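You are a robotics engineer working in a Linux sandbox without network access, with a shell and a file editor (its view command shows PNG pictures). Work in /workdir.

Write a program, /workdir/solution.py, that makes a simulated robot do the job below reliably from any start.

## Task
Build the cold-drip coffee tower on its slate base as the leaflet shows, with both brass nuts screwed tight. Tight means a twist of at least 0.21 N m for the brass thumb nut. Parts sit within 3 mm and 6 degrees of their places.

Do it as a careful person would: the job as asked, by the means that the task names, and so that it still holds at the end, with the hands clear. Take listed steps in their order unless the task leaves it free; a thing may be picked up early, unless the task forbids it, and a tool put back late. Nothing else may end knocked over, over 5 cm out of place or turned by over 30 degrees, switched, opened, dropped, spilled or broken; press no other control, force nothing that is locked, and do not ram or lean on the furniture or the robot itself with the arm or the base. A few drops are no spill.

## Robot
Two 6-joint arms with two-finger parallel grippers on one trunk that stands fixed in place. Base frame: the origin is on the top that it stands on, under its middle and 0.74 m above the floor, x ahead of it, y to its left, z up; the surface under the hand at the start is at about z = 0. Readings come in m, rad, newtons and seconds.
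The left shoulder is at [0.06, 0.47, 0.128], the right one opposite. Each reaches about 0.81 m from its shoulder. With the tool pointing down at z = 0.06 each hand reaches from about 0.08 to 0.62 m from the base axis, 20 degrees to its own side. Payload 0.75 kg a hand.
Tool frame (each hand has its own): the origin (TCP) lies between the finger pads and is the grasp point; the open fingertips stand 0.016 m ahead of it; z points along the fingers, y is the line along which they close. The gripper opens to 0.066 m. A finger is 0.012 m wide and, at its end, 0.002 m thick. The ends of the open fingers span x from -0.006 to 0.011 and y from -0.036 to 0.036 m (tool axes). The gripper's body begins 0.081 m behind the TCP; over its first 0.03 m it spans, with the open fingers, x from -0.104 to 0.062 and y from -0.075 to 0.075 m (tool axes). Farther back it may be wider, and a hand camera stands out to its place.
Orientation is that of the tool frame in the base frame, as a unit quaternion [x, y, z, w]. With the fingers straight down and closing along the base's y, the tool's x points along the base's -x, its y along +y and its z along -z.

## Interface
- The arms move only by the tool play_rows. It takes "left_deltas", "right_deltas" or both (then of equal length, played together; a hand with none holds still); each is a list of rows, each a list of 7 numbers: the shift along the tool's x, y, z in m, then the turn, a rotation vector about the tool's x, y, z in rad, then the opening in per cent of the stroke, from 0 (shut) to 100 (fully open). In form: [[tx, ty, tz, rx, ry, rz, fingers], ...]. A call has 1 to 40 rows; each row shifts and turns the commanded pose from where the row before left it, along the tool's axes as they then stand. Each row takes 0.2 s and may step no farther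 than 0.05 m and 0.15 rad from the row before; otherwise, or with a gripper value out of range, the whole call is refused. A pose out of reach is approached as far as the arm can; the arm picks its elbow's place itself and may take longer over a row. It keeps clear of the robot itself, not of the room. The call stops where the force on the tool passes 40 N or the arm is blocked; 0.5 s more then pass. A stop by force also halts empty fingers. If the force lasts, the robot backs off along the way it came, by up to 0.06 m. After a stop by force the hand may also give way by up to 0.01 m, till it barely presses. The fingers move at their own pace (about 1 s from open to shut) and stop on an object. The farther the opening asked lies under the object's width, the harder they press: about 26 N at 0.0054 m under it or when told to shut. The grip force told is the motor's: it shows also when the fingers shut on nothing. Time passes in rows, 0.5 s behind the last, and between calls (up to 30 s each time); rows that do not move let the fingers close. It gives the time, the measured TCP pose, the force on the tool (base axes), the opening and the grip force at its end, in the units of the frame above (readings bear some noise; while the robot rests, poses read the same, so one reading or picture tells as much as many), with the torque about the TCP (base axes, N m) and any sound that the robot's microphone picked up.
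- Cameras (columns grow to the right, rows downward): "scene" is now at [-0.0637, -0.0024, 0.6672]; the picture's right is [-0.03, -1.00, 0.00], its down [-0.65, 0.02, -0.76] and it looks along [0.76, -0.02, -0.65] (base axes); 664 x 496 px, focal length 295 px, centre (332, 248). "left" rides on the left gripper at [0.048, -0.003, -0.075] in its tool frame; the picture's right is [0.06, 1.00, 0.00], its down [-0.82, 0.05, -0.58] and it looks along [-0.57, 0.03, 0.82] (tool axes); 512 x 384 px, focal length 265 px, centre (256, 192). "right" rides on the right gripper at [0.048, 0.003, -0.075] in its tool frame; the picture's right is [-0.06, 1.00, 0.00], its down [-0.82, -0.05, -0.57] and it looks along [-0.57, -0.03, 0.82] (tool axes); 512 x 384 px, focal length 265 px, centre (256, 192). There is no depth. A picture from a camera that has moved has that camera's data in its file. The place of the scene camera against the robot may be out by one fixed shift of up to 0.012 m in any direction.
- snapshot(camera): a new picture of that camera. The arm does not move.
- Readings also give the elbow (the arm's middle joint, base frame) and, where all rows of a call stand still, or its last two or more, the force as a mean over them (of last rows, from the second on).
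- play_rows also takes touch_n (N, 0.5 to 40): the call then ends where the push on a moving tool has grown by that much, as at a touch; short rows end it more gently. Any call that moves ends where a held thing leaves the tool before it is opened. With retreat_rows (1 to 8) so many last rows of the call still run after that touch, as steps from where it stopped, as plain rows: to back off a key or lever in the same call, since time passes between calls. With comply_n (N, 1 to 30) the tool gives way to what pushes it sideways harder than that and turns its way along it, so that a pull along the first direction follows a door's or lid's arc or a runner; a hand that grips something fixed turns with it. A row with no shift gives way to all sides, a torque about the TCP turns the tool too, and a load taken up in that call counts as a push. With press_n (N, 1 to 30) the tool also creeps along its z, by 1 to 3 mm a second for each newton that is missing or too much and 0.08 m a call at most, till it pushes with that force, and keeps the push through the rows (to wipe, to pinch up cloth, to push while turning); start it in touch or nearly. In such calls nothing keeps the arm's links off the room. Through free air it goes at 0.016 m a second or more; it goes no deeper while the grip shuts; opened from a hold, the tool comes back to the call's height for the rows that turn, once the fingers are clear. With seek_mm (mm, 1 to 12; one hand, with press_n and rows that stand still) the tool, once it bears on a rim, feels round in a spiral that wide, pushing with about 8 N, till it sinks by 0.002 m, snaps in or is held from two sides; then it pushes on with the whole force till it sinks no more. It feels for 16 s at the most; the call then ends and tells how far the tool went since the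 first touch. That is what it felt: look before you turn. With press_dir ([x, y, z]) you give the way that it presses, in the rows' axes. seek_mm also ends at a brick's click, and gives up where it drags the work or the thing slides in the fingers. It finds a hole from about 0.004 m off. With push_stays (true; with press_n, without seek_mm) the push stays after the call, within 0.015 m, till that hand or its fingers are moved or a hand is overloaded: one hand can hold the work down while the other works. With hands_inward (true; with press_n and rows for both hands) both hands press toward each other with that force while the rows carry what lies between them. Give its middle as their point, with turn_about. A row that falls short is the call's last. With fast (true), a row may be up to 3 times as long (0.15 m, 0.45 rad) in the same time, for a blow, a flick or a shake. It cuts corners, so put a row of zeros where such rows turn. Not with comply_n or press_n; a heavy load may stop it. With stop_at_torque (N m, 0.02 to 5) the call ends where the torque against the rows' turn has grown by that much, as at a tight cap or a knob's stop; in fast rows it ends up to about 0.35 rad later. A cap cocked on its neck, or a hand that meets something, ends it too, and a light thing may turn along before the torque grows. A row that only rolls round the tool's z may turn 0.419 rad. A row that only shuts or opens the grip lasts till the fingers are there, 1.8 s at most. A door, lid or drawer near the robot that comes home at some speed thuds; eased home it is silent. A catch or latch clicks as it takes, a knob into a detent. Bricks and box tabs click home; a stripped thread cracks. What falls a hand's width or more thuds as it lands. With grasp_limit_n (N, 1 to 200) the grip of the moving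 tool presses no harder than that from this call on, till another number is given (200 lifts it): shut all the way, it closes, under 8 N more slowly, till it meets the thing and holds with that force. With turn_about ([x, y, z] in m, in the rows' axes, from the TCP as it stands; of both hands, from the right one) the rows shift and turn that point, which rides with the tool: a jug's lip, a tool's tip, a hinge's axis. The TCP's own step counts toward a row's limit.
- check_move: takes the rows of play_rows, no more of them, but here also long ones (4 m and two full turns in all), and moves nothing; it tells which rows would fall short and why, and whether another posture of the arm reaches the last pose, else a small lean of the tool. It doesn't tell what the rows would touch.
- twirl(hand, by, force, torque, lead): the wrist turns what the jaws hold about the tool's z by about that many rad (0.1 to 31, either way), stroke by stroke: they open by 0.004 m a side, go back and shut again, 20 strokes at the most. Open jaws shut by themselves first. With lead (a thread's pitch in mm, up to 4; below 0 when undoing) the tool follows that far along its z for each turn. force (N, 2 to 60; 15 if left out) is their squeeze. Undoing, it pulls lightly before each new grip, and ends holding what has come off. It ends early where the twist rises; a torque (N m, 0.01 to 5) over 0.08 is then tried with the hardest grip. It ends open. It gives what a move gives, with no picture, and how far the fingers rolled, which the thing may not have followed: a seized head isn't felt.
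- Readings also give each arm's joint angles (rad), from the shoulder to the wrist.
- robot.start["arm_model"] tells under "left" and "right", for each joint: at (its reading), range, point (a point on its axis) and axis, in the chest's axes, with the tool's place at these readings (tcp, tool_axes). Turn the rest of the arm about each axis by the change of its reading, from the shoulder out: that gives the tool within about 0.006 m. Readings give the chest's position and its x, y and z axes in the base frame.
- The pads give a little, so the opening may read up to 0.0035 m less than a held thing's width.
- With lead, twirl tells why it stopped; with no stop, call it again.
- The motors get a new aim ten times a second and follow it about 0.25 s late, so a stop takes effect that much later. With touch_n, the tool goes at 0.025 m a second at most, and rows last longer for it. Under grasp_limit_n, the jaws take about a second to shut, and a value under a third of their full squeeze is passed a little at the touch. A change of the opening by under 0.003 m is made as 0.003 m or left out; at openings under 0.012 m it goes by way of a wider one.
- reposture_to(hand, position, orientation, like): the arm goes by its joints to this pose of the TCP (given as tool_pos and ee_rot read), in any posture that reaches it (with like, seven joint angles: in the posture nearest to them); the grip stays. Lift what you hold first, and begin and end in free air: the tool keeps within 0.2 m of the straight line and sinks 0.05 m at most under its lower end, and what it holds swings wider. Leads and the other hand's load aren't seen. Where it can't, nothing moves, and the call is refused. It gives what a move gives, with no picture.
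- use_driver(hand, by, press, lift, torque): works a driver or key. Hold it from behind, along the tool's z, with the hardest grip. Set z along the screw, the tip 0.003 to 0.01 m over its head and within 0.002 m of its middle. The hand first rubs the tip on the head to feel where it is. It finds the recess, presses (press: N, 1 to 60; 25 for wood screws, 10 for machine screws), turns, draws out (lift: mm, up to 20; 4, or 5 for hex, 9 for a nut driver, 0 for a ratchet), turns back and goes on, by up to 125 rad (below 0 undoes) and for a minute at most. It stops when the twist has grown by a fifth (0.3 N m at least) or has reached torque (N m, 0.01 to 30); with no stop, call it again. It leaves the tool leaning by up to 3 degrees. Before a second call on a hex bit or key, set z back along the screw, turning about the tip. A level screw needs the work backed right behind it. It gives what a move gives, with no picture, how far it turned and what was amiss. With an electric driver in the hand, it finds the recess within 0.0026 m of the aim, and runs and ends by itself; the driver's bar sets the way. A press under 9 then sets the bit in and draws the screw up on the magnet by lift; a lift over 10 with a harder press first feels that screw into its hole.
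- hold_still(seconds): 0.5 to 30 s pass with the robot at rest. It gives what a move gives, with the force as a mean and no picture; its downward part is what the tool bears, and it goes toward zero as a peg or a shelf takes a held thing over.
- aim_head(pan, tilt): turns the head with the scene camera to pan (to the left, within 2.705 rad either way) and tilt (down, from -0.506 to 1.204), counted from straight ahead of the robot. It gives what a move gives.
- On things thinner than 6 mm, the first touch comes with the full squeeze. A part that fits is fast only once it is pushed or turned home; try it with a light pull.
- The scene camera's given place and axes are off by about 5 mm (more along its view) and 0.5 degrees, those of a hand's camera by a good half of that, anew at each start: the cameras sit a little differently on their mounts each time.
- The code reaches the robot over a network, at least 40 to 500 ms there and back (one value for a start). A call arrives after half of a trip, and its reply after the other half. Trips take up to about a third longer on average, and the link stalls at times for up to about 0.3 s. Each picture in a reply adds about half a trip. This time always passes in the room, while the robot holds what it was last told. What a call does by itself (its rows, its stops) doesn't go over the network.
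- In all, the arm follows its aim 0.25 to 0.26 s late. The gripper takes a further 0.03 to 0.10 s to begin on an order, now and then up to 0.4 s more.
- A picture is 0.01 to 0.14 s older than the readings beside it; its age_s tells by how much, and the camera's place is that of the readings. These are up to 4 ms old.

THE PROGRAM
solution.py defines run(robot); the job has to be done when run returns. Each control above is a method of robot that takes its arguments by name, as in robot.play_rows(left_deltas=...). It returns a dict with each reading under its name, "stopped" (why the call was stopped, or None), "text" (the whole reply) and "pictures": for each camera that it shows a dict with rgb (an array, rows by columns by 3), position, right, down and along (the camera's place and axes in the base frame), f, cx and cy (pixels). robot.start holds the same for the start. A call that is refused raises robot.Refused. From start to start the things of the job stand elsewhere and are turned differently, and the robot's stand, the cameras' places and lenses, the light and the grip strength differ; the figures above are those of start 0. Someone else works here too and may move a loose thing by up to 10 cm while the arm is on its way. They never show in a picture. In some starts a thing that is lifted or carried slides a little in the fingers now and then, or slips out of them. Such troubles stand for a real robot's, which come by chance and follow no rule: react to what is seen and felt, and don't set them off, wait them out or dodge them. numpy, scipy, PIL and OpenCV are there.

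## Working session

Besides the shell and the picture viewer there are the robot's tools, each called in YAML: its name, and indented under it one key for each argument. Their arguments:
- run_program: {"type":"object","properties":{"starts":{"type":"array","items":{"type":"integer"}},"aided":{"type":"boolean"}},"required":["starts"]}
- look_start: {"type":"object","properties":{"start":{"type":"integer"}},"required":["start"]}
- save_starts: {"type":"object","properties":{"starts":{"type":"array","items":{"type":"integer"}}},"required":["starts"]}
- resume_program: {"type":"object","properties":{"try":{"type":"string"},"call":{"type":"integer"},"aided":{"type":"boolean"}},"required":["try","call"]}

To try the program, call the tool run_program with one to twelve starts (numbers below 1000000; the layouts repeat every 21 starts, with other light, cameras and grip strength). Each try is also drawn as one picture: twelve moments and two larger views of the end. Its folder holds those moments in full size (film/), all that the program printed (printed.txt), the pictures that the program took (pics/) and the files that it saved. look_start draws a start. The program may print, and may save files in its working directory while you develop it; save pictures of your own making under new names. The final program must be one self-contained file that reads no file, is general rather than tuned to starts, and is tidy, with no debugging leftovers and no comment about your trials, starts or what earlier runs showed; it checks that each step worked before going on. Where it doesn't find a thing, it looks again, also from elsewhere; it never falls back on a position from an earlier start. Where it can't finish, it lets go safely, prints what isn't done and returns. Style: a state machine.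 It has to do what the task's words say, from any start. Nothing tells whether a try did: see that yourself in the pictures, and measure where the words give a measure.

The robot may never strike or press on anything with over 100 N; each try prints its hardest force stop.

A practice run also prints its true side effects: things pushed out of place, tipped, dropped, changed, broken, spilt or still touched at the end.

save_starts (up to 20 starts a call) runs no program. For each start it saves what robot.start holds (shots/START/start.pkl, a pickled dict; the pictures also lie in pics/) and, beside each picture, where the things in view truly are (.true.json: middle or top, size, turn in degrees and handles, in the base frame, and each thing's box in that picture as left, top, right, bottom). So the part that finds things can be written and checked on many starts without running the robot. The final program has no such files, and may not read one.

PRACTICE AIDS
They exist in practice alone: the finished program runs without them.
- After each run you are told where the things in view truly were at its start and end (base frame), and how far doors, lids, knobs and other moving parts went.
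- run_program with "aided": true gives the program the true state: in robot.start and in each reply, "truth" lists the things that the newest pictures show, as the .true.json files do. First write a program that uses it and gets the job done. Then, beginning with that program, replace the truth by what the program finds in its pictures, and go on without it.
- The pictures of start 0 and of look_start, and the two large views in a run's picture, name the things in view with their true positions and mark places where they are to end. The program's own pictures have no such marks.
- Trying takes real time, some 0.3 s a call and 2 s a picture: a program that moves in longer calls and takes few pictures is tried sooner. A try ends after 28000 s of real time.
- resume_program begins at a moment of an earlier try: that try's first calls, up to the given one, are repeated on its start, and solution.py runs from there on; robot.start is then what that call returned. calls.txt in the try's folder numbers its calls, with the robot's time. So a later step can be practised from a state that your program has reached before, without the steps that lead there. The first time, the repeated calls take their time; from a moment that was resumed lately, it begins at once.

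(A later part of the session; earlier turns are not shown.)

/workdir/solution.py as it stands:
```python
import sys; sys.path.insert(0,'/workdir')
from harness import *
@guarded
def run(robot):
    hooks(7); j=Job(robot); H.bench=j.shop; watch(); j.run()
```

```bash
cd /workdir && cat u6.py && export OMP_NUM_THREADS=1 && timeout 500 python3 u6.py "[(35,49,153),(35,49,162),(34,28,205)]"
```

```text
from rp import *
import os
for run,s,c in eval(sys.argv[1]):
  for r in (58,62,66):
    Room.ARM_RADII[3]=r*MM
    j=load(Replay(run,s),'runs/%03d_start%d/st/j%d.pkl'%(run,s,c)); j.shunned=[]
    part=j.shop.loose(j.seat.kind)[0]
    for arms in ([j.shop.arms[0]],[j.shop.arms[1]]):
        w=Planner(arms,part,j.shop.things).transfer(part,j.seat); print(r,arms[0].side,'%.1f'%w.cost,w.taking and desc(w.taking))
58 left 7.8  3.9 b -58 l 59 r0 q3 0.61 q4 -0.91 q5 0.53
58 right 9.8  6.5 b  58 l 63 r0 q3 0.61 q4  1.09 q5 0.52
62 left 7.9  3.9 b -58 l 59 r0 q3 0.61 q4 -0.91 q5 0.53
62 right 9.8  6.5 b  58 l 63 r0 q3 0.61 q4  1.09 q5 0.52
66 left 8.1  3.9 b -58 l 59 r0 q3 0.61 q4 -0.91 q5 0.53
66 right 9.8  6.5 b  58 l 63 r0 q3 0.61 q4  1.09 q5 0.52
58 left 7.8  4.4 b -58 l 61 r0 q3 0.62 q4 -1.01 q5 0.50
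58 right 16.0 None
62 left 7.8  4.4 b -58 l 61 r0 q3 0.62 q4 -1.01 q5 0.50
62 right 16.0 None
66 left 8.0  4.5 b -58 l 61 r0 q3 0.62 q4 -1.01 q5 0.50
66 right 16.0 None
58 left 7.7  4.4 b -57 l 61 r0 q3 0.62 q4 -1.01 q5 0.49
58 right 16.0 None
62 left 8.0  4.7 b -57 l 61 r0 q3 0.62 q4 -1.01 q5 0.49
62 right 16.0 None
66 left 8.8  5.4 b -57 l 61 r0 q3 0.62 q4 -1.01 q5 0.49
66 right 16.0 None
```

```bash
cd /workdir && cat build.py && wc -l src/*
```

```text
import glob,sys
src=''.join(open(f).read() for f in sorted(glob.glob('/workdir/src/*.py')))
open('/workdir/sol.py','w').write(src)
if 'final' in sys.argv: open('/workdir/solution.py','w').write(src)
   115 src/10_frames.py
    59 src/15_kinematics.py
   184 src/20_solids.py
    70 src/25_things.py
   124 src/27_kinds.py
   165 src/30_fitting.py
   201 src/35_scene.py
   206 src/38_finding.py
   191 src/40_arm.py
   283 src/45_planning.py
    93 src/47_siting.py
   251 src/50_bench.py
   293 src/60_skills.py
   184 src/70_machine.py
  2419 total
```

```bash
cd /workdir && cat src/10_frames.py src/15_kinematics.py src/20_solids.py src/25_things.py
```

```text
import enum
from collections import Counter
from copy import copy
from dataclasses import dataclass
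from functools import cache, cached_property
from itertools import islice, product, takewhile

import cv2
import numpy as np
from scipy.spatial import ConvexHull
from scipy.spatial.distance import cdist
from scipy.spatial.transform import Rotation

MM = 0.001
DEG = np.pi / 180
UP = np.array([0.0, 0.0, 1.0])


# ---------------------------------------------------------------- frames

def rot_x(a):
    c, s = np.cos(a), np.sin(a)
    return np.array([[1, 0, 0], [0, c, -s], [0, s, c]])


def rot_y(a):
    c, s = np.cos(a), np.sin(a)
    return np.array([[c, 0, s], [0, 1, 0], [-s, 0, c]])


def rot_z(a):
    c, s = np.cos(a), np.sin(a)
    return np.array([[c, -s, 0], [s, c, 0], [0, 0, 1]])


def turn(vector):
    return cv2.Rodrigues(np.array(vector, float))[0]


def turn_vector(matrix):
    return Rotation.from_matrix(matrix).as_rotvec()


def frame(origin=(0, 0, 0), axes=None):
    pose = np.eye(4)
    pose[:3, 3] = origin
    if axes is not None:
        pose[:3, :3] = axes
    return pose


def inverse(pose):
    axes = pose[:3, :3].T
    return frame(-axes @ pose[:3, 3], axes)


def carry(pose, points):
    return np.asarray(points, float) @ pose[:3, :3].T + pose[:3, 3]


def shifted(pose, shift):
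    return frame(pose[:3, 3] + shift, pose[:3, :3])


def nudged(pose, step):
    """The pose shifted by step[:3] and turned about its origin by step[3:], in outer axes."""
    return frame(pose[:3, 3] + step[:3], turn(step[3:6]) @ pose[:3, :3])


def step_between(a, b):
    return np.r_[b[:3, 3] - a[:3, 3], turn_vector(b[:3, :3] @ a[:3, :3].T)]


def spread(shift, tilt):
    """Standard deviations of six unknowns from millimetres and degrees (one value or three each)."""
    return np.r_[np.ones(3) * shift * MM, np.ones(3) * tilt * DEG]


def norm(vector):
    return float(np.linalg.norm(vector))


def unit(vectors):
    vectors = np.asarray(vectors, float)
    return vectors / np.maximum(np.linalg.norm(vectors, axis=-1, keepdims=True), 1e-12)


def swing(a, b):
    """The shortest turn that takes direction a to direction b."""
    axis = np.cross(a, b)
    angle = np.arctan2(norm(axis), np.dot(a, b))
    return turn(unit(axis) * angle) if norm(axis) > 1e-9 else rot_x(angle)


def angle_between(a, b):
    return np.arctan2(norm(np.cross(a, b)), np.dot(a, b))


def wrap(angle, period=2 * np.pi):
    return (angle + period / 2) % period - period / 2


def heading(vector):
    return np.arctan2(vector[1], vector[0])


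def compass(angle):
    return np.array([np.cos(angle), np.sin(angle), 0.0])


def tool_axes(bearing, lean, roll=0.0):
    """Tool leaning from straight down toward a bearing; at roll 0 its camera is on the near side."""
    return rot_z(bearing) @ rot_y(np.pi - lean) @ rot_z(roll)


# ---------------------------------------------------------------- arm kinematics (in the shoulder's frame)

SHOULDERS = {"left": np.array([0.06, 0.47, 0.128]), "right": np.array([0.06, -0.47, 0.128])}
JOINT_SIGNS = {"left": np.array([-1, 1, 1, -1, 1, -1]), "right": np.ones(6)}
UPPER_ARM = np.array([0.05955, 0, 0.3])
FOREARM = 0.3
HAND_LENGTH = 0.1997
FULL_OPEN, EMPTY = 66 * MM, 3 * MM
LEVERS = np.array([0.55, 0.55, 0.42, 0.2, 0.22, 0.12])  # about how far each joint moves the hand per radian
# Narrower than the true ranges: the elbow and the wrist are kept from stretching straight.
JOINT_LOW = np.array([-1.75, -1.3, 0.42, -2.9, 0.22, -3.0])
JOINT_HIGH = np.array([1.75, 1.19, 2.85, 2.9, 2.16, 3.0])
JOINT_RESERVE = np.array([0.1, 0.03, 0.1, 0.12, 0.035, 0.05])  # how far a move may go beyond what is planned


def stride(a, b):
    return norm((a - b) * LEVERS)


def link_frames(q):
    """The frames that turn with the six joints; the last one lies at the tool's point."""
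    waist = rot_z(q[0])
    upper = waist @ rot_y(q[1])
    fore = upper @ rot_y(q[2])
    elbow = upper @ UPPER_ARM
    wrist = elbow + fore[:, 2] * FOREARM
    rolled = fore @ rot_z(q[3])
    bent = rolled @ rot_y(q[4])
    return [frame(axes=waist), frame(axes=upper), frame(elbow, fore), frame(wrist, rolled), frame(wrist, bent),
            frame(wrist + bent[:, 2] * HAND_LENGTH, bent @ rot_z(q[5]))]


def joint_twists(frames):
    """Columns of [shift of the origin, turn] for one radian of each joint."""
    axes = np.array([link[:3, axis] for link, axis in zip(frames, (2, 1, 1, 2, 1, 2))])
    return np.hstack([np.cross([link[:3, 3] for link in frames], axes), axes]).T


def jacobian(frames, point):
    """Columns of [shift of a point on the tool, turn] for one radian of each joint."""
    twists = joint_twists(frames)
    return np.vstack([twists[:3] + np.cross(twists[3:].T, point).T, twists[3:]])


def joint_angles(pose):
    """The angles that give a tool pose with the elbow up, or None beyond the arm's length."""
    wrist = pose[:3, 3] - pose[:3, 2] * HAND_LENGTH
    upper, kink = norm(UPPER_ARM), np.arctan2(UPPER_ARM[0], UPPER_ARM[2])
    cosine = (wrist @ wrist - upper ** 2 - FOREARM ** 2) / (2 * upper * FOREARM)
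    if abs(cosine) > 1:
        return None
    bend, waist = np.arccos(cosine), heading(wrist)
    shoulder = (np.arctan2(np.hypot(*wrist[:2]), wrist[2]) - kink
                - np.arctan2(FOREARM * np.sin(bend), upper + FOREARM * cosine))
    rest = (rot_z(waist) @ rot_y(shoulder + bend + kink)).T @ pose[:3, :3]
    return np.array([waist, shoulder, bend + kink, heading(rest[:, 2]),
                     np.arccos(np.clip(rest[2, 2], -1, 1)), np.arctan2(rest[2, 1], -rest[2, 0])])


# ---------------------------------------------------------------- solids
# Every piece knows its signed distance (for hiding and clearance) and its edges (for fitting).

class Section:
    """Signed distance to a closed polygon, looked up in a fine grid."""
    CELL, MARGIN = 0.25 * MM, 6 * MM

    def __init__(self, polygon):
        self.low = polygon.min(0) - self.MARGIN
        self.high = polygon.max(0) + self.MARGIN
        cols, rows = np.ceil((self.high - self.low) / self.CELL).astype(int) + 1
        mask = np.zeros((rows, cols), np.uint8)
        corners = np.round((polygon - self.low) / self.CELL * 16).astype(np.int32)
        cv2.fillPoly(mask, [corners], 1, shift=4)
        outside = cv2.distanceTransform(1 - mask, cv2.DIST_L2, cv2.DIST_MASK_PRECISE)
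        inside = cv2.distanceTransform(mask, cv2.DIST_L2, cv2.DIST_MASK_PRECISE)
        self.grid = (outside - inside + mask) * self.CELL

    def distance(self, u, v):
        cu, cv = np.clip(u, self.low[0], self.high[0]), np.clip(v, self.low[1], self.high[1])
        cols = ((cu - self.low[0]) / self.CELL + 0.5).astype(int)
        rows = ((cv - self.low[1]) / self.CELL + 0.5).astype(int)
        near = self.grid[rows, cols]
        beyond = np.hypot(u - cu, v - cv)
        return np.where(beyond > 0, np.hypot(near, beyond + self.MARGIN / 2), near)


def edge_samples(starts, ends, normals_a, normals_b, spacing=3 * MM):
    """Rows of [point, direction, one face's normal, the other's, length] along straight edges."""
    lengths = np.linalg.norm(ends - starts, axis=1)
    counts = np.where(lengths > 1e-6, np.ceil(lengths / spacing), 0).astype(int)
    edge = np.repeat(np.arange(len(counts)), counts)
    share = (np.arange(len(edge)) - np.repeat(np.cumsum(counts) - counts, counts) + 0.5) / counts[edge]
    points = starts[edge] + (ends - starts)[edge] * share[:, None]
    return np.column_stack([points, unit(ends - starts)[edge], normals_a[edge], normals_b[edge],
                            lengths[edge] / counts[edge]])


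def loft_edges(rings, spacing=3 * MM):
    """Edges of the skin over closed anticlockwise rings, from the bottom face to the top face."""
    ahead = np.roll(rings, -1, axis=1)
    faces = unit(np.cross(ahead[1:] - rings[:-1], rings[1:] - ahead[:-1]))
    cap = np.zeros_like(faces[:1]) + UP
    skin = np.concatenate([-cap, faces, cap])
    around = (rings, ahead, skin[:-1], skin[1:])
    upward = (rings[:-1], rings[1:], faces, np.roll(faces, 1, axis=1))
    return np.vstack([edge_samples(*(a.reshape(-1, 3) for a in group), spacing) for group in (around, upward)])


def circle(radius, centre=(0, 0), corners=48):
    angles = np.arange(corners) * 2 * np.pi / corners
    return np.column_stack([np.cos(angles), np.sin(angles)]) * radius + centre


def rectangle(half_x, half_y, centre=(0, 0)):
    return np.array([[-1, -1], [1, -1], [1, 1], [-1, 1]]) * (half_x, half_y) + np.array(centre, float)


def at_height(outline, z):
    return np.column_stack([outline, np.full(len(outline), z)])


class Turned:
    """A round piece; its profile (radius, height in mm) runs from the bottom face to the top face."""

    def __init__(self, profile, centre=(0, 0)):
        self.profile = np.array(profile, float) * MM
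        self.centre = np.array(centre, float) * MM
        self.section = Section(np.vstack([self.profile, self.profile[::-1] * (-1, 1)]))
        self.rings = np.array([at_height(circle(r, self.centre), z) for r, z in self.profile])
        self.edges = loft_edges(self.rings)

    def distance(self, points):
        radius = np.hypot(points[:, 0] - self.centre[0], points[:, 1] - self.centre[1])
        return self.section.distance(radius, points[:, 2])


class Slab:
    """An anticlockwise outline drawn out between two heights (mm)."""

    def __init__(self, outline, bottom, top):
        outline = np.array(outline, float) * MM
        self.middle, self.half = (top + bottom) / 2 * MM, (top - bottom) / 2 * MM
        self.section = Section(outline)
        self.rings = np.array([at_height(outline, bottom * MM), at_height(outline, top * MM)])
        self.edges = loft_edges(self.rings)

    def distance(self, points):
        across = self.section.distance(points[:, 0], points[:, 1])
        along = np.abs(points[:, 2] - self.middle) - self.half
        return np.hypot(np.maximum(across, 0), np.maximum(along, 0)) + np.minimum(np.maximum(across, along), 0)


class Block:
    """The convex hull of some corners (mm). Of its edges only the given lines are fitted."""

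    def __init__(self, corners, lines=()):
        corners = np.array(corners, float) * MM
        self.planes = np.unique(ConvexHull(corners).equations.round(5), axis=0)
        self.rings = corners[None]
        starts, ends = np.reshape(lines, (-1, 2, 3)).transpose(1, 0, 2) * MM
        self.edges = edge_samples(starts, ends, starts * 0 + UP, starts * 0 - UP, 1.5 * MM)

    def distance(self, points):
        return (points @ self.planes[:, :3].T + self.planes[:, 3]).max(1)


def box(low, high):
    return Block([(x, y, z) for x in (low[0], high[0]) for y in (low[1], high[1]) for z in (low[2], high[2])])


class Solid:
    """Pieces put together, less the holes cut into them."""
    CREASE = np.cos(42 * DEG)

    def __init__(self, pieces, holes=(), halo=0.5 * MM):
        self.pieces, self.holes, self.halo = pieces, holes, halo
        self.corners = np.vstack([piece.rings.reshape(-1, 3) for piece in pieces])
        self.centre = (self.corners.min(0) + self.corners.max(0)) / 2
        self.radius = np.linalg.norm(self.corners - self.centre, axis=1).max()
        edges = np.vstack([piece.edges for piece in pieces] + [self.hole_edges(hole) for hole in holes])
        self.edges = edges[np.abs(self.distance(edges[:, :3])) < 0.5 * MM]
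        self.creased = (self.edges[:, 6:9] * self.edges[:, 9:12]).sum(1) < self.CREASE

    @staticmethod
    def hole_edges(hole):
        edges = hole.edges.copy()
        for normal in (edges[:, 6:9], edges[:, 9:12]):
            normal[:, :2] *= -1
        return edges

    def distance(self, points):
        near = np.min([piece.distance(points) for piece in self.pieces], axis=0)
        for hole in self.holes:
            near = np.maximum(near, -hole.distance(points))
        return near

    def standing(self, spot, axes):
        """Its pose with these axes, its middle over a spot and its lowest point on the table."""
        middle = axes @ self.centre
        return frame((spot[0] - middle[0], spot[1] - middle[1], -(self.corners @ axes[2]).min()), axes)

    @cached_property
    def hull(self):
        return Block(self.corners / MM)

    @cache
    def skin(self, spacing):
        """Points all over the surface, about that far apart."""
        low, high = self.corners.min(0) - spacing / 2, self.corners.max(0) + spacing / 2
        counts = np.ceil((high - low) / spacing).astype(int) + 1
        points = np.stack(np.meshgrid(*map(np.linspace, low, high, counts)), -1).reshape(-1, 3)
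        points = points[np.abs(self.distance(points) - 0.4 * spacing) < 0.6 * spacing]
        for _ in range(4):
            slope = [self.distance(points + nudge) - self.distance(points - nudge) for nudge in np.eye(3) * 0.5 * MM]
            points = points - unit(np.transpose(slope)) * self.distance(points)[:, None]
        return points

    def outline(self, eye):
        """The edge samples that would show from a point, and which of them border on what lies behind."""
        sight = eye - self.edges[:, :3]
        front_a = (sight * self.edges[:, 6:9]).sum(1) > 0
        front_b = (sight * self.edges[:, 9:12]).sum(1) > 0
        shows = (front_a != front_b) | (self.creased & front_a)
        return self.edges[shows], (front_a != front_b)[shows]

    def hides(self, points, eye, margin=-0.3 * MM):
        """Which points have this solid between them and the eye."""
        length = np.linalg.norm(eye - points, axis=1)
        rays = (eye - points) / length[:, None]
        nearest = ((self.centre - points) * rays).sum(1)
        chord = (self.radius + margin) ** 2 - ((self.centre - points) ** 2).sum(1) + nearest ** 2
        half = np.sqrt(np.maximum(chord, 0))
        along, end = np.maximum(nearest - half, 1.2 * MM), np.minimum(nearest + half, length - 12 * MM)
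        hidden = np.zeros(len(points), bool)
        live = np.flatnonzero(along < end)
        while len(live):
            gap = self.distance(points[live] + rays[live] * along[live, None]) - margin
            hidden[live] = gap < 0
            along[live] += np.maximum(gap, 1.5 * MM)
            live = live[(gap >= 0) & (along[live] < end[live])]
        return hidden


# ---------------------------------------------------------------- the hand and the things (mm)

def finger(side):
    """One finger in the tool's frame with the jaws shut."""
    near_tip, far_tip, outer_tip = (8.3, 0, 15.8), (-1.5, 0, 15.9), (8.3, 1.55, 15.8)
    far_inner, near_outer = (-18.2, 4.67, -30), (15.3, 18, -20)
    corners = [near_tip, far_tip, outer_tip, (-1.5, 1.55, 15.9), far_inner, near_outer, (-14.4, 18, -20),
               (19, 5, -38), (19, 24, -38), (-26.9, 7, -55), (-26.9, 24, -55), (19, 7, -55), (19, 24, -55)]
    lines = [(near_tip, far_tip), (far_tip, far_inner), (outer_tip, near_outer)]
    flip = np.array([1, side, 1])
    return Solid([Block(corners * flip, lines * flip), box(*(((-22, 7, -75), (25, 25, -36)) * flip))], halo=1.2 * MM)


def shelf(boss, middle, ends):
    cap, neck = np.linspace(-np.pi / 2, np.pi / 2, 17), np.arcsin(16 / boss)
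    bulge = np.linspace(neck, np.pi - neck, 19)
    half = np.vstack([np.column_stack([POST_X + 16 * np.cos(cap), 16 * np.sin(cap)]),
                      np.column_stack([np.cos(bulge), np.sin(bulge)]) * boss])
    holes = [Turned([(r, 0.3), (r, 9.7)], (x, 0)) for x, r in ((0, middle), (-POST_X, ends), (POST_X, ends))]
    return Solid([Slab(np.vstack([half, -half]), 0.3, 9.7)], holes)


def ring_seat(x, y, outer, top):
    return Turned([(outer - 4, 8), (outer, 8), (outer, top), (outer - 4, top), (outer - 4, 8)], (x, y))


def turned(*profile):
    return Solid([Turned(profile)])


FINGERS = {side: finger(side) for side in (1, -1)}
GRIPPER = Solid([box((-25, -72, -100), (25, 72, -71)), box((-26, -26, -222), (26, 26, -100)),
                 box((-104, -23, -134), (-26, 23, -90)), box((38, -13, -92), (62, 13, -72))])

FOREARM_HULL = Solid([box((-42, -42, -40), (42, 42, 330))])

POST_X, BASE_TOP = 65.0, 26.3
BASE = Solid([Slab(rectangle(94.8, 59.7), 1.7, BASE_TOP), box((-75, -40, 0), (75, 40, 2))],
             [Turned([(28.7, 21), (28.7, BASE_TOP)])]
             + [Slab(rectangle(7.4, 7.4, (x, 0)), 6, BASE_TOP) for x in (-POST_X, POST_X)])
FRAME_BOARD = Solid([Slab(rectangle(139.6, 129.5), 0, 7.8)]
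                    + [box((x - half, y - 4, 7.8), (x + half, y + 4, 15.6))
                       for half, x, y in ((72.5, 52, 42), (72.5, 52, -42), (40, -81, -5), (40, -81, -65))])
GLASS_BOARD = Solid([Slab(rectangle(139.6, 129.5), 0, 8)]
                    + [ring_seat(*seat) for seat in
                       ((-98, -5, 22, 28), (0, -5, 25.1, 40.8), (98, -5, 16.9, 37), (0, 85, 28.7, 40.7),
                        (98, 85, 14.1, 21.2), (-98, -90, 21.3, 16), (98, -90, 22, 14.6))])
LEAFLET = Solid([Block([(x, y, z) for x in (-210, 210) for y, z in ((-97, 4), (-93, 0), (50, 261), (46, 265))],
                       [((-210, y, z), (210, y, z)) for y, z in ((46, 265), (-97, 4))]
                       + [((x, 46, 265), (x, -97, 4)) for x in (-210, 210)]),
                 Slab(rectangle(210, 93, (0, 4)), 0, 2),
                 Block([(x, y, z) for x in (-140, 140) for y, z in ((-90, 2), (85, 2), (50, 250))])])

POST = Solid([Slab(rectangle(6.9, 6.9), -18, 0), Slab(rectangle(9.95, 9.95), 0, 99.8),
              Turned([(7.4, 99.8), (7.4, 179.8), (3.6, 179.8), (3.6, 202), (2, 204)])])
WIDE_SHELF = shelf(33, 25.2, 8.6)
NARROW_SHELF = shelf(23, 13.2, 5)
CARAFE = turned((25.9, 0), (28, 2), (28, 41), (25.6, 48.5), (21.6, 55), (21.6, 62.7), (19.7, 62.7), (19.7, 4))
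FUNNEL = turned((8, 0), (17, 12), (17, 15.3), (26.1, 15.3), (26.1, 29.6), (23.2, 29.6), (1.8, 8))
BEAKER = turned((20, 0), (23.5, 5.5), (23.5, 33), (28.8, 33), (28.8, 45.5), (21.7, 45.5), (21.7, 4))
SIEVE = turned((16.8, 0), (20.2, 5.1), (20.2, 30.7), (24.8, 30.7), (24.8, 39.7), (17.8, 39.7), (17.8, 4))
SPREADER = turned((14.4, 0), (16.5, 2.7), (16.5, 7.5), (22.1, 7.5), (22.1, 10), (7.4, 11.3), (7.4, 24))
NUT = turned((4.5, 13), (4.5, 0), (9, 0), (9, 6), (14, 6), (14, 15), (13.3, 18))
DRIPPER = turned((1.8, 0), (3.3, 10.5), (9.3, 12.6), (12.1, 18), (12.1, 28.3), (17.7, 28.3), (17.7, 43.9),
                 (10.8, 43.9), (10.8, 30))
GLOBE = turned((7.3, 0), (9, 2.1), (9, 11.8), (20.3, 14.9), (27.3, 25.2), (28, 34.2), (28, 43.1), (26.7, 51.8),
               (20.4, 63), (20.4, 68), (17.9, 68), (2.2, 15))
STOPPER = turned((15, 0), (17.5, 3), (17.5, 7), (21.9, 7), (21.9, 10), (7.4, 11.7), (7.4, 24.3))
```

```bash
cd /workdir && cat src/27_kinds.py src/30_fitting.py
```

```text
# ---------------------------------------------------------------- kinds of parts and how to hold them

PAD, TIP = np.array([[3.0, 0.0, 8.0], [8.3, 0.0, 15.8]]) * MM


@dataclass(eq=False)
class Hold:
    local: np.ndarray  # the tool in the part's frame
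    width: float
    cost: float = 0.0
    slack: float = 14 * MM

    @property
    def opening(self):
        return min(self.width + self.slack, FULL_OPEN)


def holds(spot, low, high, width, leans, cost=0.0, blind=0.0):
    """Holds across a band between two heights (mm), with the fingertips kept short of its far end.

    It costs blind more where the camera is on the low side and cannot look down on the part.
    """
    found = []
    for lean in np.array(leans) * DEG:
        tips = 2 + 8 * abs(np.cos(lean)) + 5.3 * abs(np.sin(lean))
        height = max((low + high) / 2, low + tips) if abs(lean) < 100 * DEG else min((low + high) / 2, high - tips)
        awkward = (max(0, min(abs(lean), np.pi - abs(lean)) - 35 * DEG) / (45 * DEG)) ** 2
        found += [Hold(frame(np.array([*spot, height]) * MM, tool_axes(0, lean, roll)) @ frame(-PAD), width * MM,
                       cost + awkward + extra) for roll, extra in ((0, blind), (np.pi, 0))]
    return found


def round_holds(low, high, width, cost=0.0):
    leans = (0, 12, 24, 33, 42, 50, 57, 62, 75, 90, 105, 120, 135, 150, 170)
    return holds((0, 0), low, high, width, leans, cost, 1.2)


def also_snug(wide):
    """These holds, and the same with the jaws barely open, for tight corners."""
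    return wide + [Hold(hold.local, hold.width, hold.cost + 0.8, 8 * MM) for hold in wide]


# The nut is turned from deeper between the pads, where the jaws can slip round it without losing it.
NUT_HOLDS = [Hold(shifted(hold.local, (6 * MM * hold.local[0, 2], 0, 0)), hold.width, slack=12 * MM)
             for hold in holds((0, 0), 3, 19, 27.8, (42, 50, 57, 64))]


@dataclass(eq=False)
class Kind:
    name: str
    solid: Solid
    colours: str
    holds: list = ()
    sink: float = 0.0  # how far it goes down into or over what takes it; none for what stays flat on the table
    folds: int = 24  # in how many turns about its z it looks the same; 24 stands for round

    @property
    def round(self):
        return self.folds == 24

    @property
    def rest(self):
        return rot_y(np.pi / 2) if self.name == "post" else np.eye(3)

    @property
    def spine(self):
        """The axis that comes to lie midway between the jaws."""
        return np.eye(3)[0 if self.folds == 2 else 2]

    @property
    def turns(self):
        return [frame(axes=rot_z(k * 2 * np.pi / self.folds)) for k in range(self.folds)]

    def doubt(self, mm):
        """Standard deviations for the pose of such a thing whose place is known to about that many millimetres."""
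        if not self.sink:
            return spread((mm, mm, 0), (0, 0, 0.6 * mm))
        return spread((mm, mm, mm / 2), mm * (1.2 if self.round else 0.5))


KINDS = {kind.name: kind for kind in (
    Kind("base", BASE, "slate", folds=2),
    Kind("frame board", FRAME_BOARD, "birch", folds=1),
    Kind("glassware board", GLASS_BOARD, "birch", folds=1),
    Kind("leaflet", LEAFLET, "china", folds=1),
    Kind("post", POST, "cherry", holds((0, 0), 70, 90, 19.6, (58, 66, 75, 85, 95, 110, 125), blind=4), 19 * MM, 4),
    Kind("wide shelf", WIDE_SHELF, "cherry", holds((-60, 0), -4, 10, 32, (25, 29, 32, 36, 40, 45))
         + holds((-60, 0), -4, 10, 32, (52,), blind=2) + holds((43, 0), -0.5, 10, 32, (10, 20, 30), 0.5), 104 * MM, 2),
    Kind("narrow shelf", NARROW_SHELF, "cherry", holds((-58, 0), -4, 10, 32, (10, 25, 35, 45, 55), 0.3)
         + holds((-35, 0), -0.5, 10, 32, (0, 12, 25, 35, 45)), 24 * MM, 2),
    Kind("carafe", CARAFE, "amber", round_holds(22, 41, 55.8) + round_holds(53, 63, 45.5, 1.5), 6 * MM),
    Kind("funnel", FUNNEL, "china", round_holds(15, 29.6, 52.2), 18 * MM),
    Kind("beaker", BEAKER, "glass", round_holds(33, 45.5, 57.6), 33 * MM),
    Kind("sieve", SIEVE, "steel black china", round_holds(30.7, 39.7, 49.6), 31 * MM),
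    Kind("spreader", SPREADER, "black", round_holds(11.5, 24, 14.8) + round_holds(1, 16, 43.8, 3), 8 * MM),
    Kind("nut", NUT, "brass", also_snug(round_holds(3, 19, 27.8)), 7 * MM),
    Kind("dripper", DRIPPER, "brass", also_snug(round_holds(29, 43.9, 35.4)), 29 * MM),
    Kind("globe", GLOBE, "blue", round_holds(28, 46, 55.4), 12 * MM),
    Kind("stopper", STOPPER, "cherry", round_holds(11.7, 24.3, 14.8) + round_holds(1, 16, 43.8, 3), 7 * MM))}


NUT_TRAVEL, NUT_PITCH, TIGHT = 7.4 * MM, 1.25 * MM, 0.21


class Step:
    """Where a part goes in the base's frame (mm), and the numbers of the earlier steps whose parts take it.

    A nut is set on higher up, from where it is screwed home.
    """

    def __init__(self, name, x, z, *under):
        self.kind, self.home, self.under = KINDS[name], frame((x * MM, 0, z * MM)), under
        self.thread = NUT_TRAVEL if name == "nut" else 0.0
        self.local = shifted(self.home, UP * self.thread)
        self.play = self.kind.doubt(0.2 if name in ("post", "nut") else 1)


# The leaflet's order.
STEPS = [Step("post", POST_X, 26.2), Step("post", -POST_X, 26.2), Step("carafe", 0, 20.8), Step("funnel", 0, 68.2, 2),
         Step("wide shelf", 0, 126.8, 0, 1), Step("beaker", 0, 105.2, 4), Step("sieve", 0, 121, 5),
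         Step("spreader", 0, 153.9, 6), Step("narrow shelf", 0, 206.8, 0, 1), Step("nut", POST_X, 216.6, 0),
         Step("nut", -POST_X, 216.6, 1), Step("dripper", 0, 189, 8), Step("globe", 0, 221, 11), Step("stopper", 0, 281.8, 12)]


# ---------------------------------------------------------------- edges in pictures

# Colours as log(red / green), log(blue / green) and log(green): their means and standard deviations.
PALETTE = {"table": ((0.25, -0.28, 4.82), (0.07, 0.08, 0.28)), "birch": ((0.13, -0.21, 5.05), (0.05, 0.07, 0.25)),
           "shade": ((0.2, -0.3, 4.1), (0.08, 0.12, 0.5)), "slate": ((0.03, -0.03, 4.6), (0.05, 0.06, 0.35)),
           "cherry": ((0.45, -0.24, 4.55), (0.09, 0.07, 0.35)), "amber": ((0.38, -0.57, 4.56), (0.08, 0.11, 0.22)),
           "china": ((0.03, -0.07, 5.32), (0.045, 0.055, 0.13)), "glass": ((-0.01, -0.08, 5.0), (0.05, 0.06, 0.18)),
           "steel": ((0.07, -0.09, 4.5), (0.06, 0.08, 0.5)), "black": ((0.06, -0.05, 4.1), (0.06, 0.07, 0.4)),
           "brass": ((0.32, -0.7, 4.4), (0.12, 0.2, 0.55)), "blue": ((-0.2, 0.12, 4.7), (0.09, 0.08, 0.22))}


class View:
    """One picture, prepared for finding edges. Solids are given to it in the camera's frame."""
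    TONES = np.array([[0.33, 0.34, 0.33], [1.3, -1.3, 0], [0.55, 0.55, -1.1]], np.float32)
    CLEAR_EDGE = 0.025

    def __init__(self, picture, camera):
        self.rgb, self.camera, self.screens = picture["rgb"], camera, []
        self.focal = picture["f"]
        self.centre = np.array([picture["cx"], picture["cy"]]) - 0.5
        self.size = np.array(self.rgb.shape[1::-1])
        smooth = cv2.GaussianBlur(self.rgb.astype(np.float32), (0, 0), 0.7)
        self.light = cv2.GaussianBlur(smooth.mean(2), (0, 0), 4) + 25
        self.slopes = [cv2.Sobel(smooth @ self.TONES.T, cv2.CV_32F, dx, 1 - dx, scale=1 / 8) for dx in (1, 0)]

    def project(self, points):
        return points[..., :2] / np.maximum(points[..., 2:], 1e-3) * self.focal + self.centre

    def ray(self, pixels):
        flat = (np.asarray(pixels, float) - self.centre) / self.focal
        return unit(np.concatenate([flat, np.ones_like(flat[..., :1])], axis=-1))

    def contains(self, points, border=3):
        pixels = self.project(points)
        return (points[:, 2] > 0.015) & (pixels > border).all(1) & (pixels < self.size - 1 - border).all(1)

    @staticmethod
    def squareness(gx, gy, nx, ny, strictness=0.7):
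        across = np.sqrt(np.square(gx * nx + gy * ny).sum(2))
        along = np.sqrt(np.square(gx * ny - gy * nx).sum(2))
        return np.maximum(across - strictness * along, 0)

    def edge_strength(self, pixels, normals):
        """How clearly an edge runs square to the normals at these pixels (samples by places)."""
        grid = pixels.astype(np.float32)
        gx, gy = (cv2.remap(slope, grid, None, cv2.INTER_LINEAR) for slope in self.slopes)
        nx, ny = (normals[:, k, None, None].astype(np.float32) for k in (0, 1))
        light = cv2.remap(self.light, grid, None, cv2.INTER_LINEAR, borderMode=cv2.BORDER_REPLICATE)
        return self.squareness(gx, gy, nx, ny) / light.mean(1, keepdims=True)

    @cached_property
    def tints(self):
        """For each pixel, how likely each colour of the palette is beside the likeliest."""
        red, green, blue = np.log(cv2.GaussianBlur(self.rgb.astype(np.float32), (0, 0), 0.7) + 10).transpose(2, 0, 1)
        shades = np.dstack([red - green, blue - green, green])
        odds = np.dstack([(1 + np.square((shades - mean) / doubt).sum(2) / 8) ** -5.5 / np.prod(doubt)
                          for mean, doubt in np.float32(list(PALETTE.values()))])
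        return np.float16(cv2.GaussianBlur(odds / np.maximum(odds.max(2, keepdims=True), 1), (0, 0), 1.5))

    def tint_at(self, points, colours):
        cols, rows = np.round(self.project(points)).astype(int).T
        return self.tints[rows, cols][:, [name in colours.split() for name in PALETTE]].max(1).astype(float)

    @cached_property
    def edge_maps(self):
        """For eight directions of the normal, how clear an edge lies near each pixel."""
        maps = []
        for angle in np.arange(8, dtype=np.float32) * np.float32(np.pi / 8):
            strength = np.square(self.squareness(*self.slopes, np.cos(angle), np.sin(angle), 1.8) / self.light)
            clear = strength / (cv2.dilate(strength, np.ones((3, 3))) + self.CLEAR_EDGE ** 2)
            maps.append((cv2.GaussianBlur(cv2.dilate(clear, np.ones((3, 3))), (0, 0), 0.9) * 255).astype(np.uint8))
        return np.pad(maps, ((0, 0), (SLIDE_LIMIT, SLIDE_LIMIT), (SLIDE_LIMIT, SLIDE_LIMIT)))

    def best_slide(self, pixels, normals, lengths, reach):
        """The shift, up to reach pixels, that lays most of these edge samples on edges, and that share."""
        reach = int(min(reach, SLIDE_LIMIT))
        corners = np.round(np.clip(pixels, 0, self.size - 1)).astype(int) + SLIDE_LIMIT - reach
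        side = 2 * reach + 1
        scores = np.zeros((side, side), np.float32)
        for (col, row), direction, length in zip(corners, eighths(normals), lengths.astype(np.float32)):
            scores += self.edge_maps[direction, row:row + side, col:col + side] * length
        span = np.square(np.arange(-reach, reach + 1) / reach)
        scores = (scores + 1) * (1 - 0.05 * np.add.outer(span, span))
        row, col = np.unravel_index(scores.argmax(), scores.shape)
        return np.array([col, row]) - reach, scores[row, col] / 255 / (lengths.sum() + 10)


SLIDE_LIMIT = 48


def eighths(normals):
    return np.round(np.arctan2(normals[:, 1], normals[:, 0]) / (np.pi / 8)).astype(int) % 8


def unhidden(points, screens):
    """Indices of the points (camera's frame) that none of the screens (solid, pose) stands before."""
    keep = np.arange(len(points))
    for solid, pose in screens:
        back = inverse(pose)
        keep = keep[~solid.hides(carry(back, points[keep]), back[:3, 3], solid.halo)]
    return keep


class Trace:
    """The edges of a solid that show in a view."""

    def __init__(self, view, solid, pose, screens=()):
        self.view = view
        eye = inverse(pose)[:3, 3]
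        edges, border = solid.outline(eye)
        points = carry(pose, edges[:, :3])
        keep = np.flatnonzero(view.contains(points))
        keep = keep[~solid.hides(edges[keep, :3], eye)]
        keep = keep[unhidden(points[keep], screens)]
        self.edges, self.border = edges[keep], border[keep]
        self.place(pose)

    def place(self, pose):
        self.points = carry(pose, self.edges[:, :3])
        self.pixels = self.view.project(self.points)
        reach = self.edges[:, 3:6] @ pose[:3, :3].T * self.edges[:, 12:]
        run = self.view.project(self.points + reach) - self.pixels
        self.lengths = np.minimum(np.linalg.norm(run, axis=1), 8) * np.where(self.border, 1, 0.6)
        self.normals = unit(run)[:, ::-1] * (1, -1)

    def peaks(self, reach):
        """Offsets and weights of the edges found along each sample's normal."""
        steps = np.arange(-reach - 1, reach + 2, dtype=float)
        if not len(self.edges):
            return np.zeros((0, len(steps) - 2)), np.zeros((0, len(steps) - 2))
        places = self.pixels[:, None] + self.normals[:, None] * steps[:, None]
        strength = self.view.edge_strength(places, self.normals)
        before, here, after = strength[:, :-2], strength[:, 1:-1], strength[:, 2:]
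        peak = (here > before) & (here >= after)
        offsets = steps[1:-1] + np.where(peak, 0.5 * (after - before) / (2 * here - before - after + 1e-9), 0)
        return offsets, peak * here ** 2 / (here ** 2 + View.CLEAR_EDGE ** 2)

    def met_at(self, shifts):
        """For each shift in the camera's frame, about how much of the traced length then lies on edges."""
        ways = eighths(self.normals)
        every = np.bincount(ways, minlength=8) // 14 + 1
        some = np.concatenate([np.flatnonzero(ways == way)[::every[way]] for way in range(8)])
        pixels = self.view.project(np.float32(self.points[some]) + np.float32(shifts[:, None]))
        cols, rows = (np.clip(pixels, -1, self.view.size) + SLIDE_LIMIT + 0.5).astype(int).transpose(2, 0, 1)
        return self.view.edge_maps[ways[some], rows, cols] @ (self.lengths * every[ways])[some] / 255

    def gearing(self):
        """Pixels along the normal for each unit of shift and turn in the camera's frame."""
        depth = self.points[:, 2:]
        push = np.column_stack([self.normals, -(self.normals * self.points[:, :2] / depth).sum(1)])
        push *= self.view.focal / depth
        return np.hstack([push, np.cross(self.points, push)])

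    @property
    def length(self):
        return float(self.lengths.sum())

    @cached_property
    def support(self):
        """The share of the traced length that has an edge on it."""
        offsets, weights = self.peaks(2)
        found = (weights * np.exp(-0.5 * (offsets / 1.1) ** 2)).max(1, initial=0)
        return float(found @ self.lengths / (self.length + 5))
```

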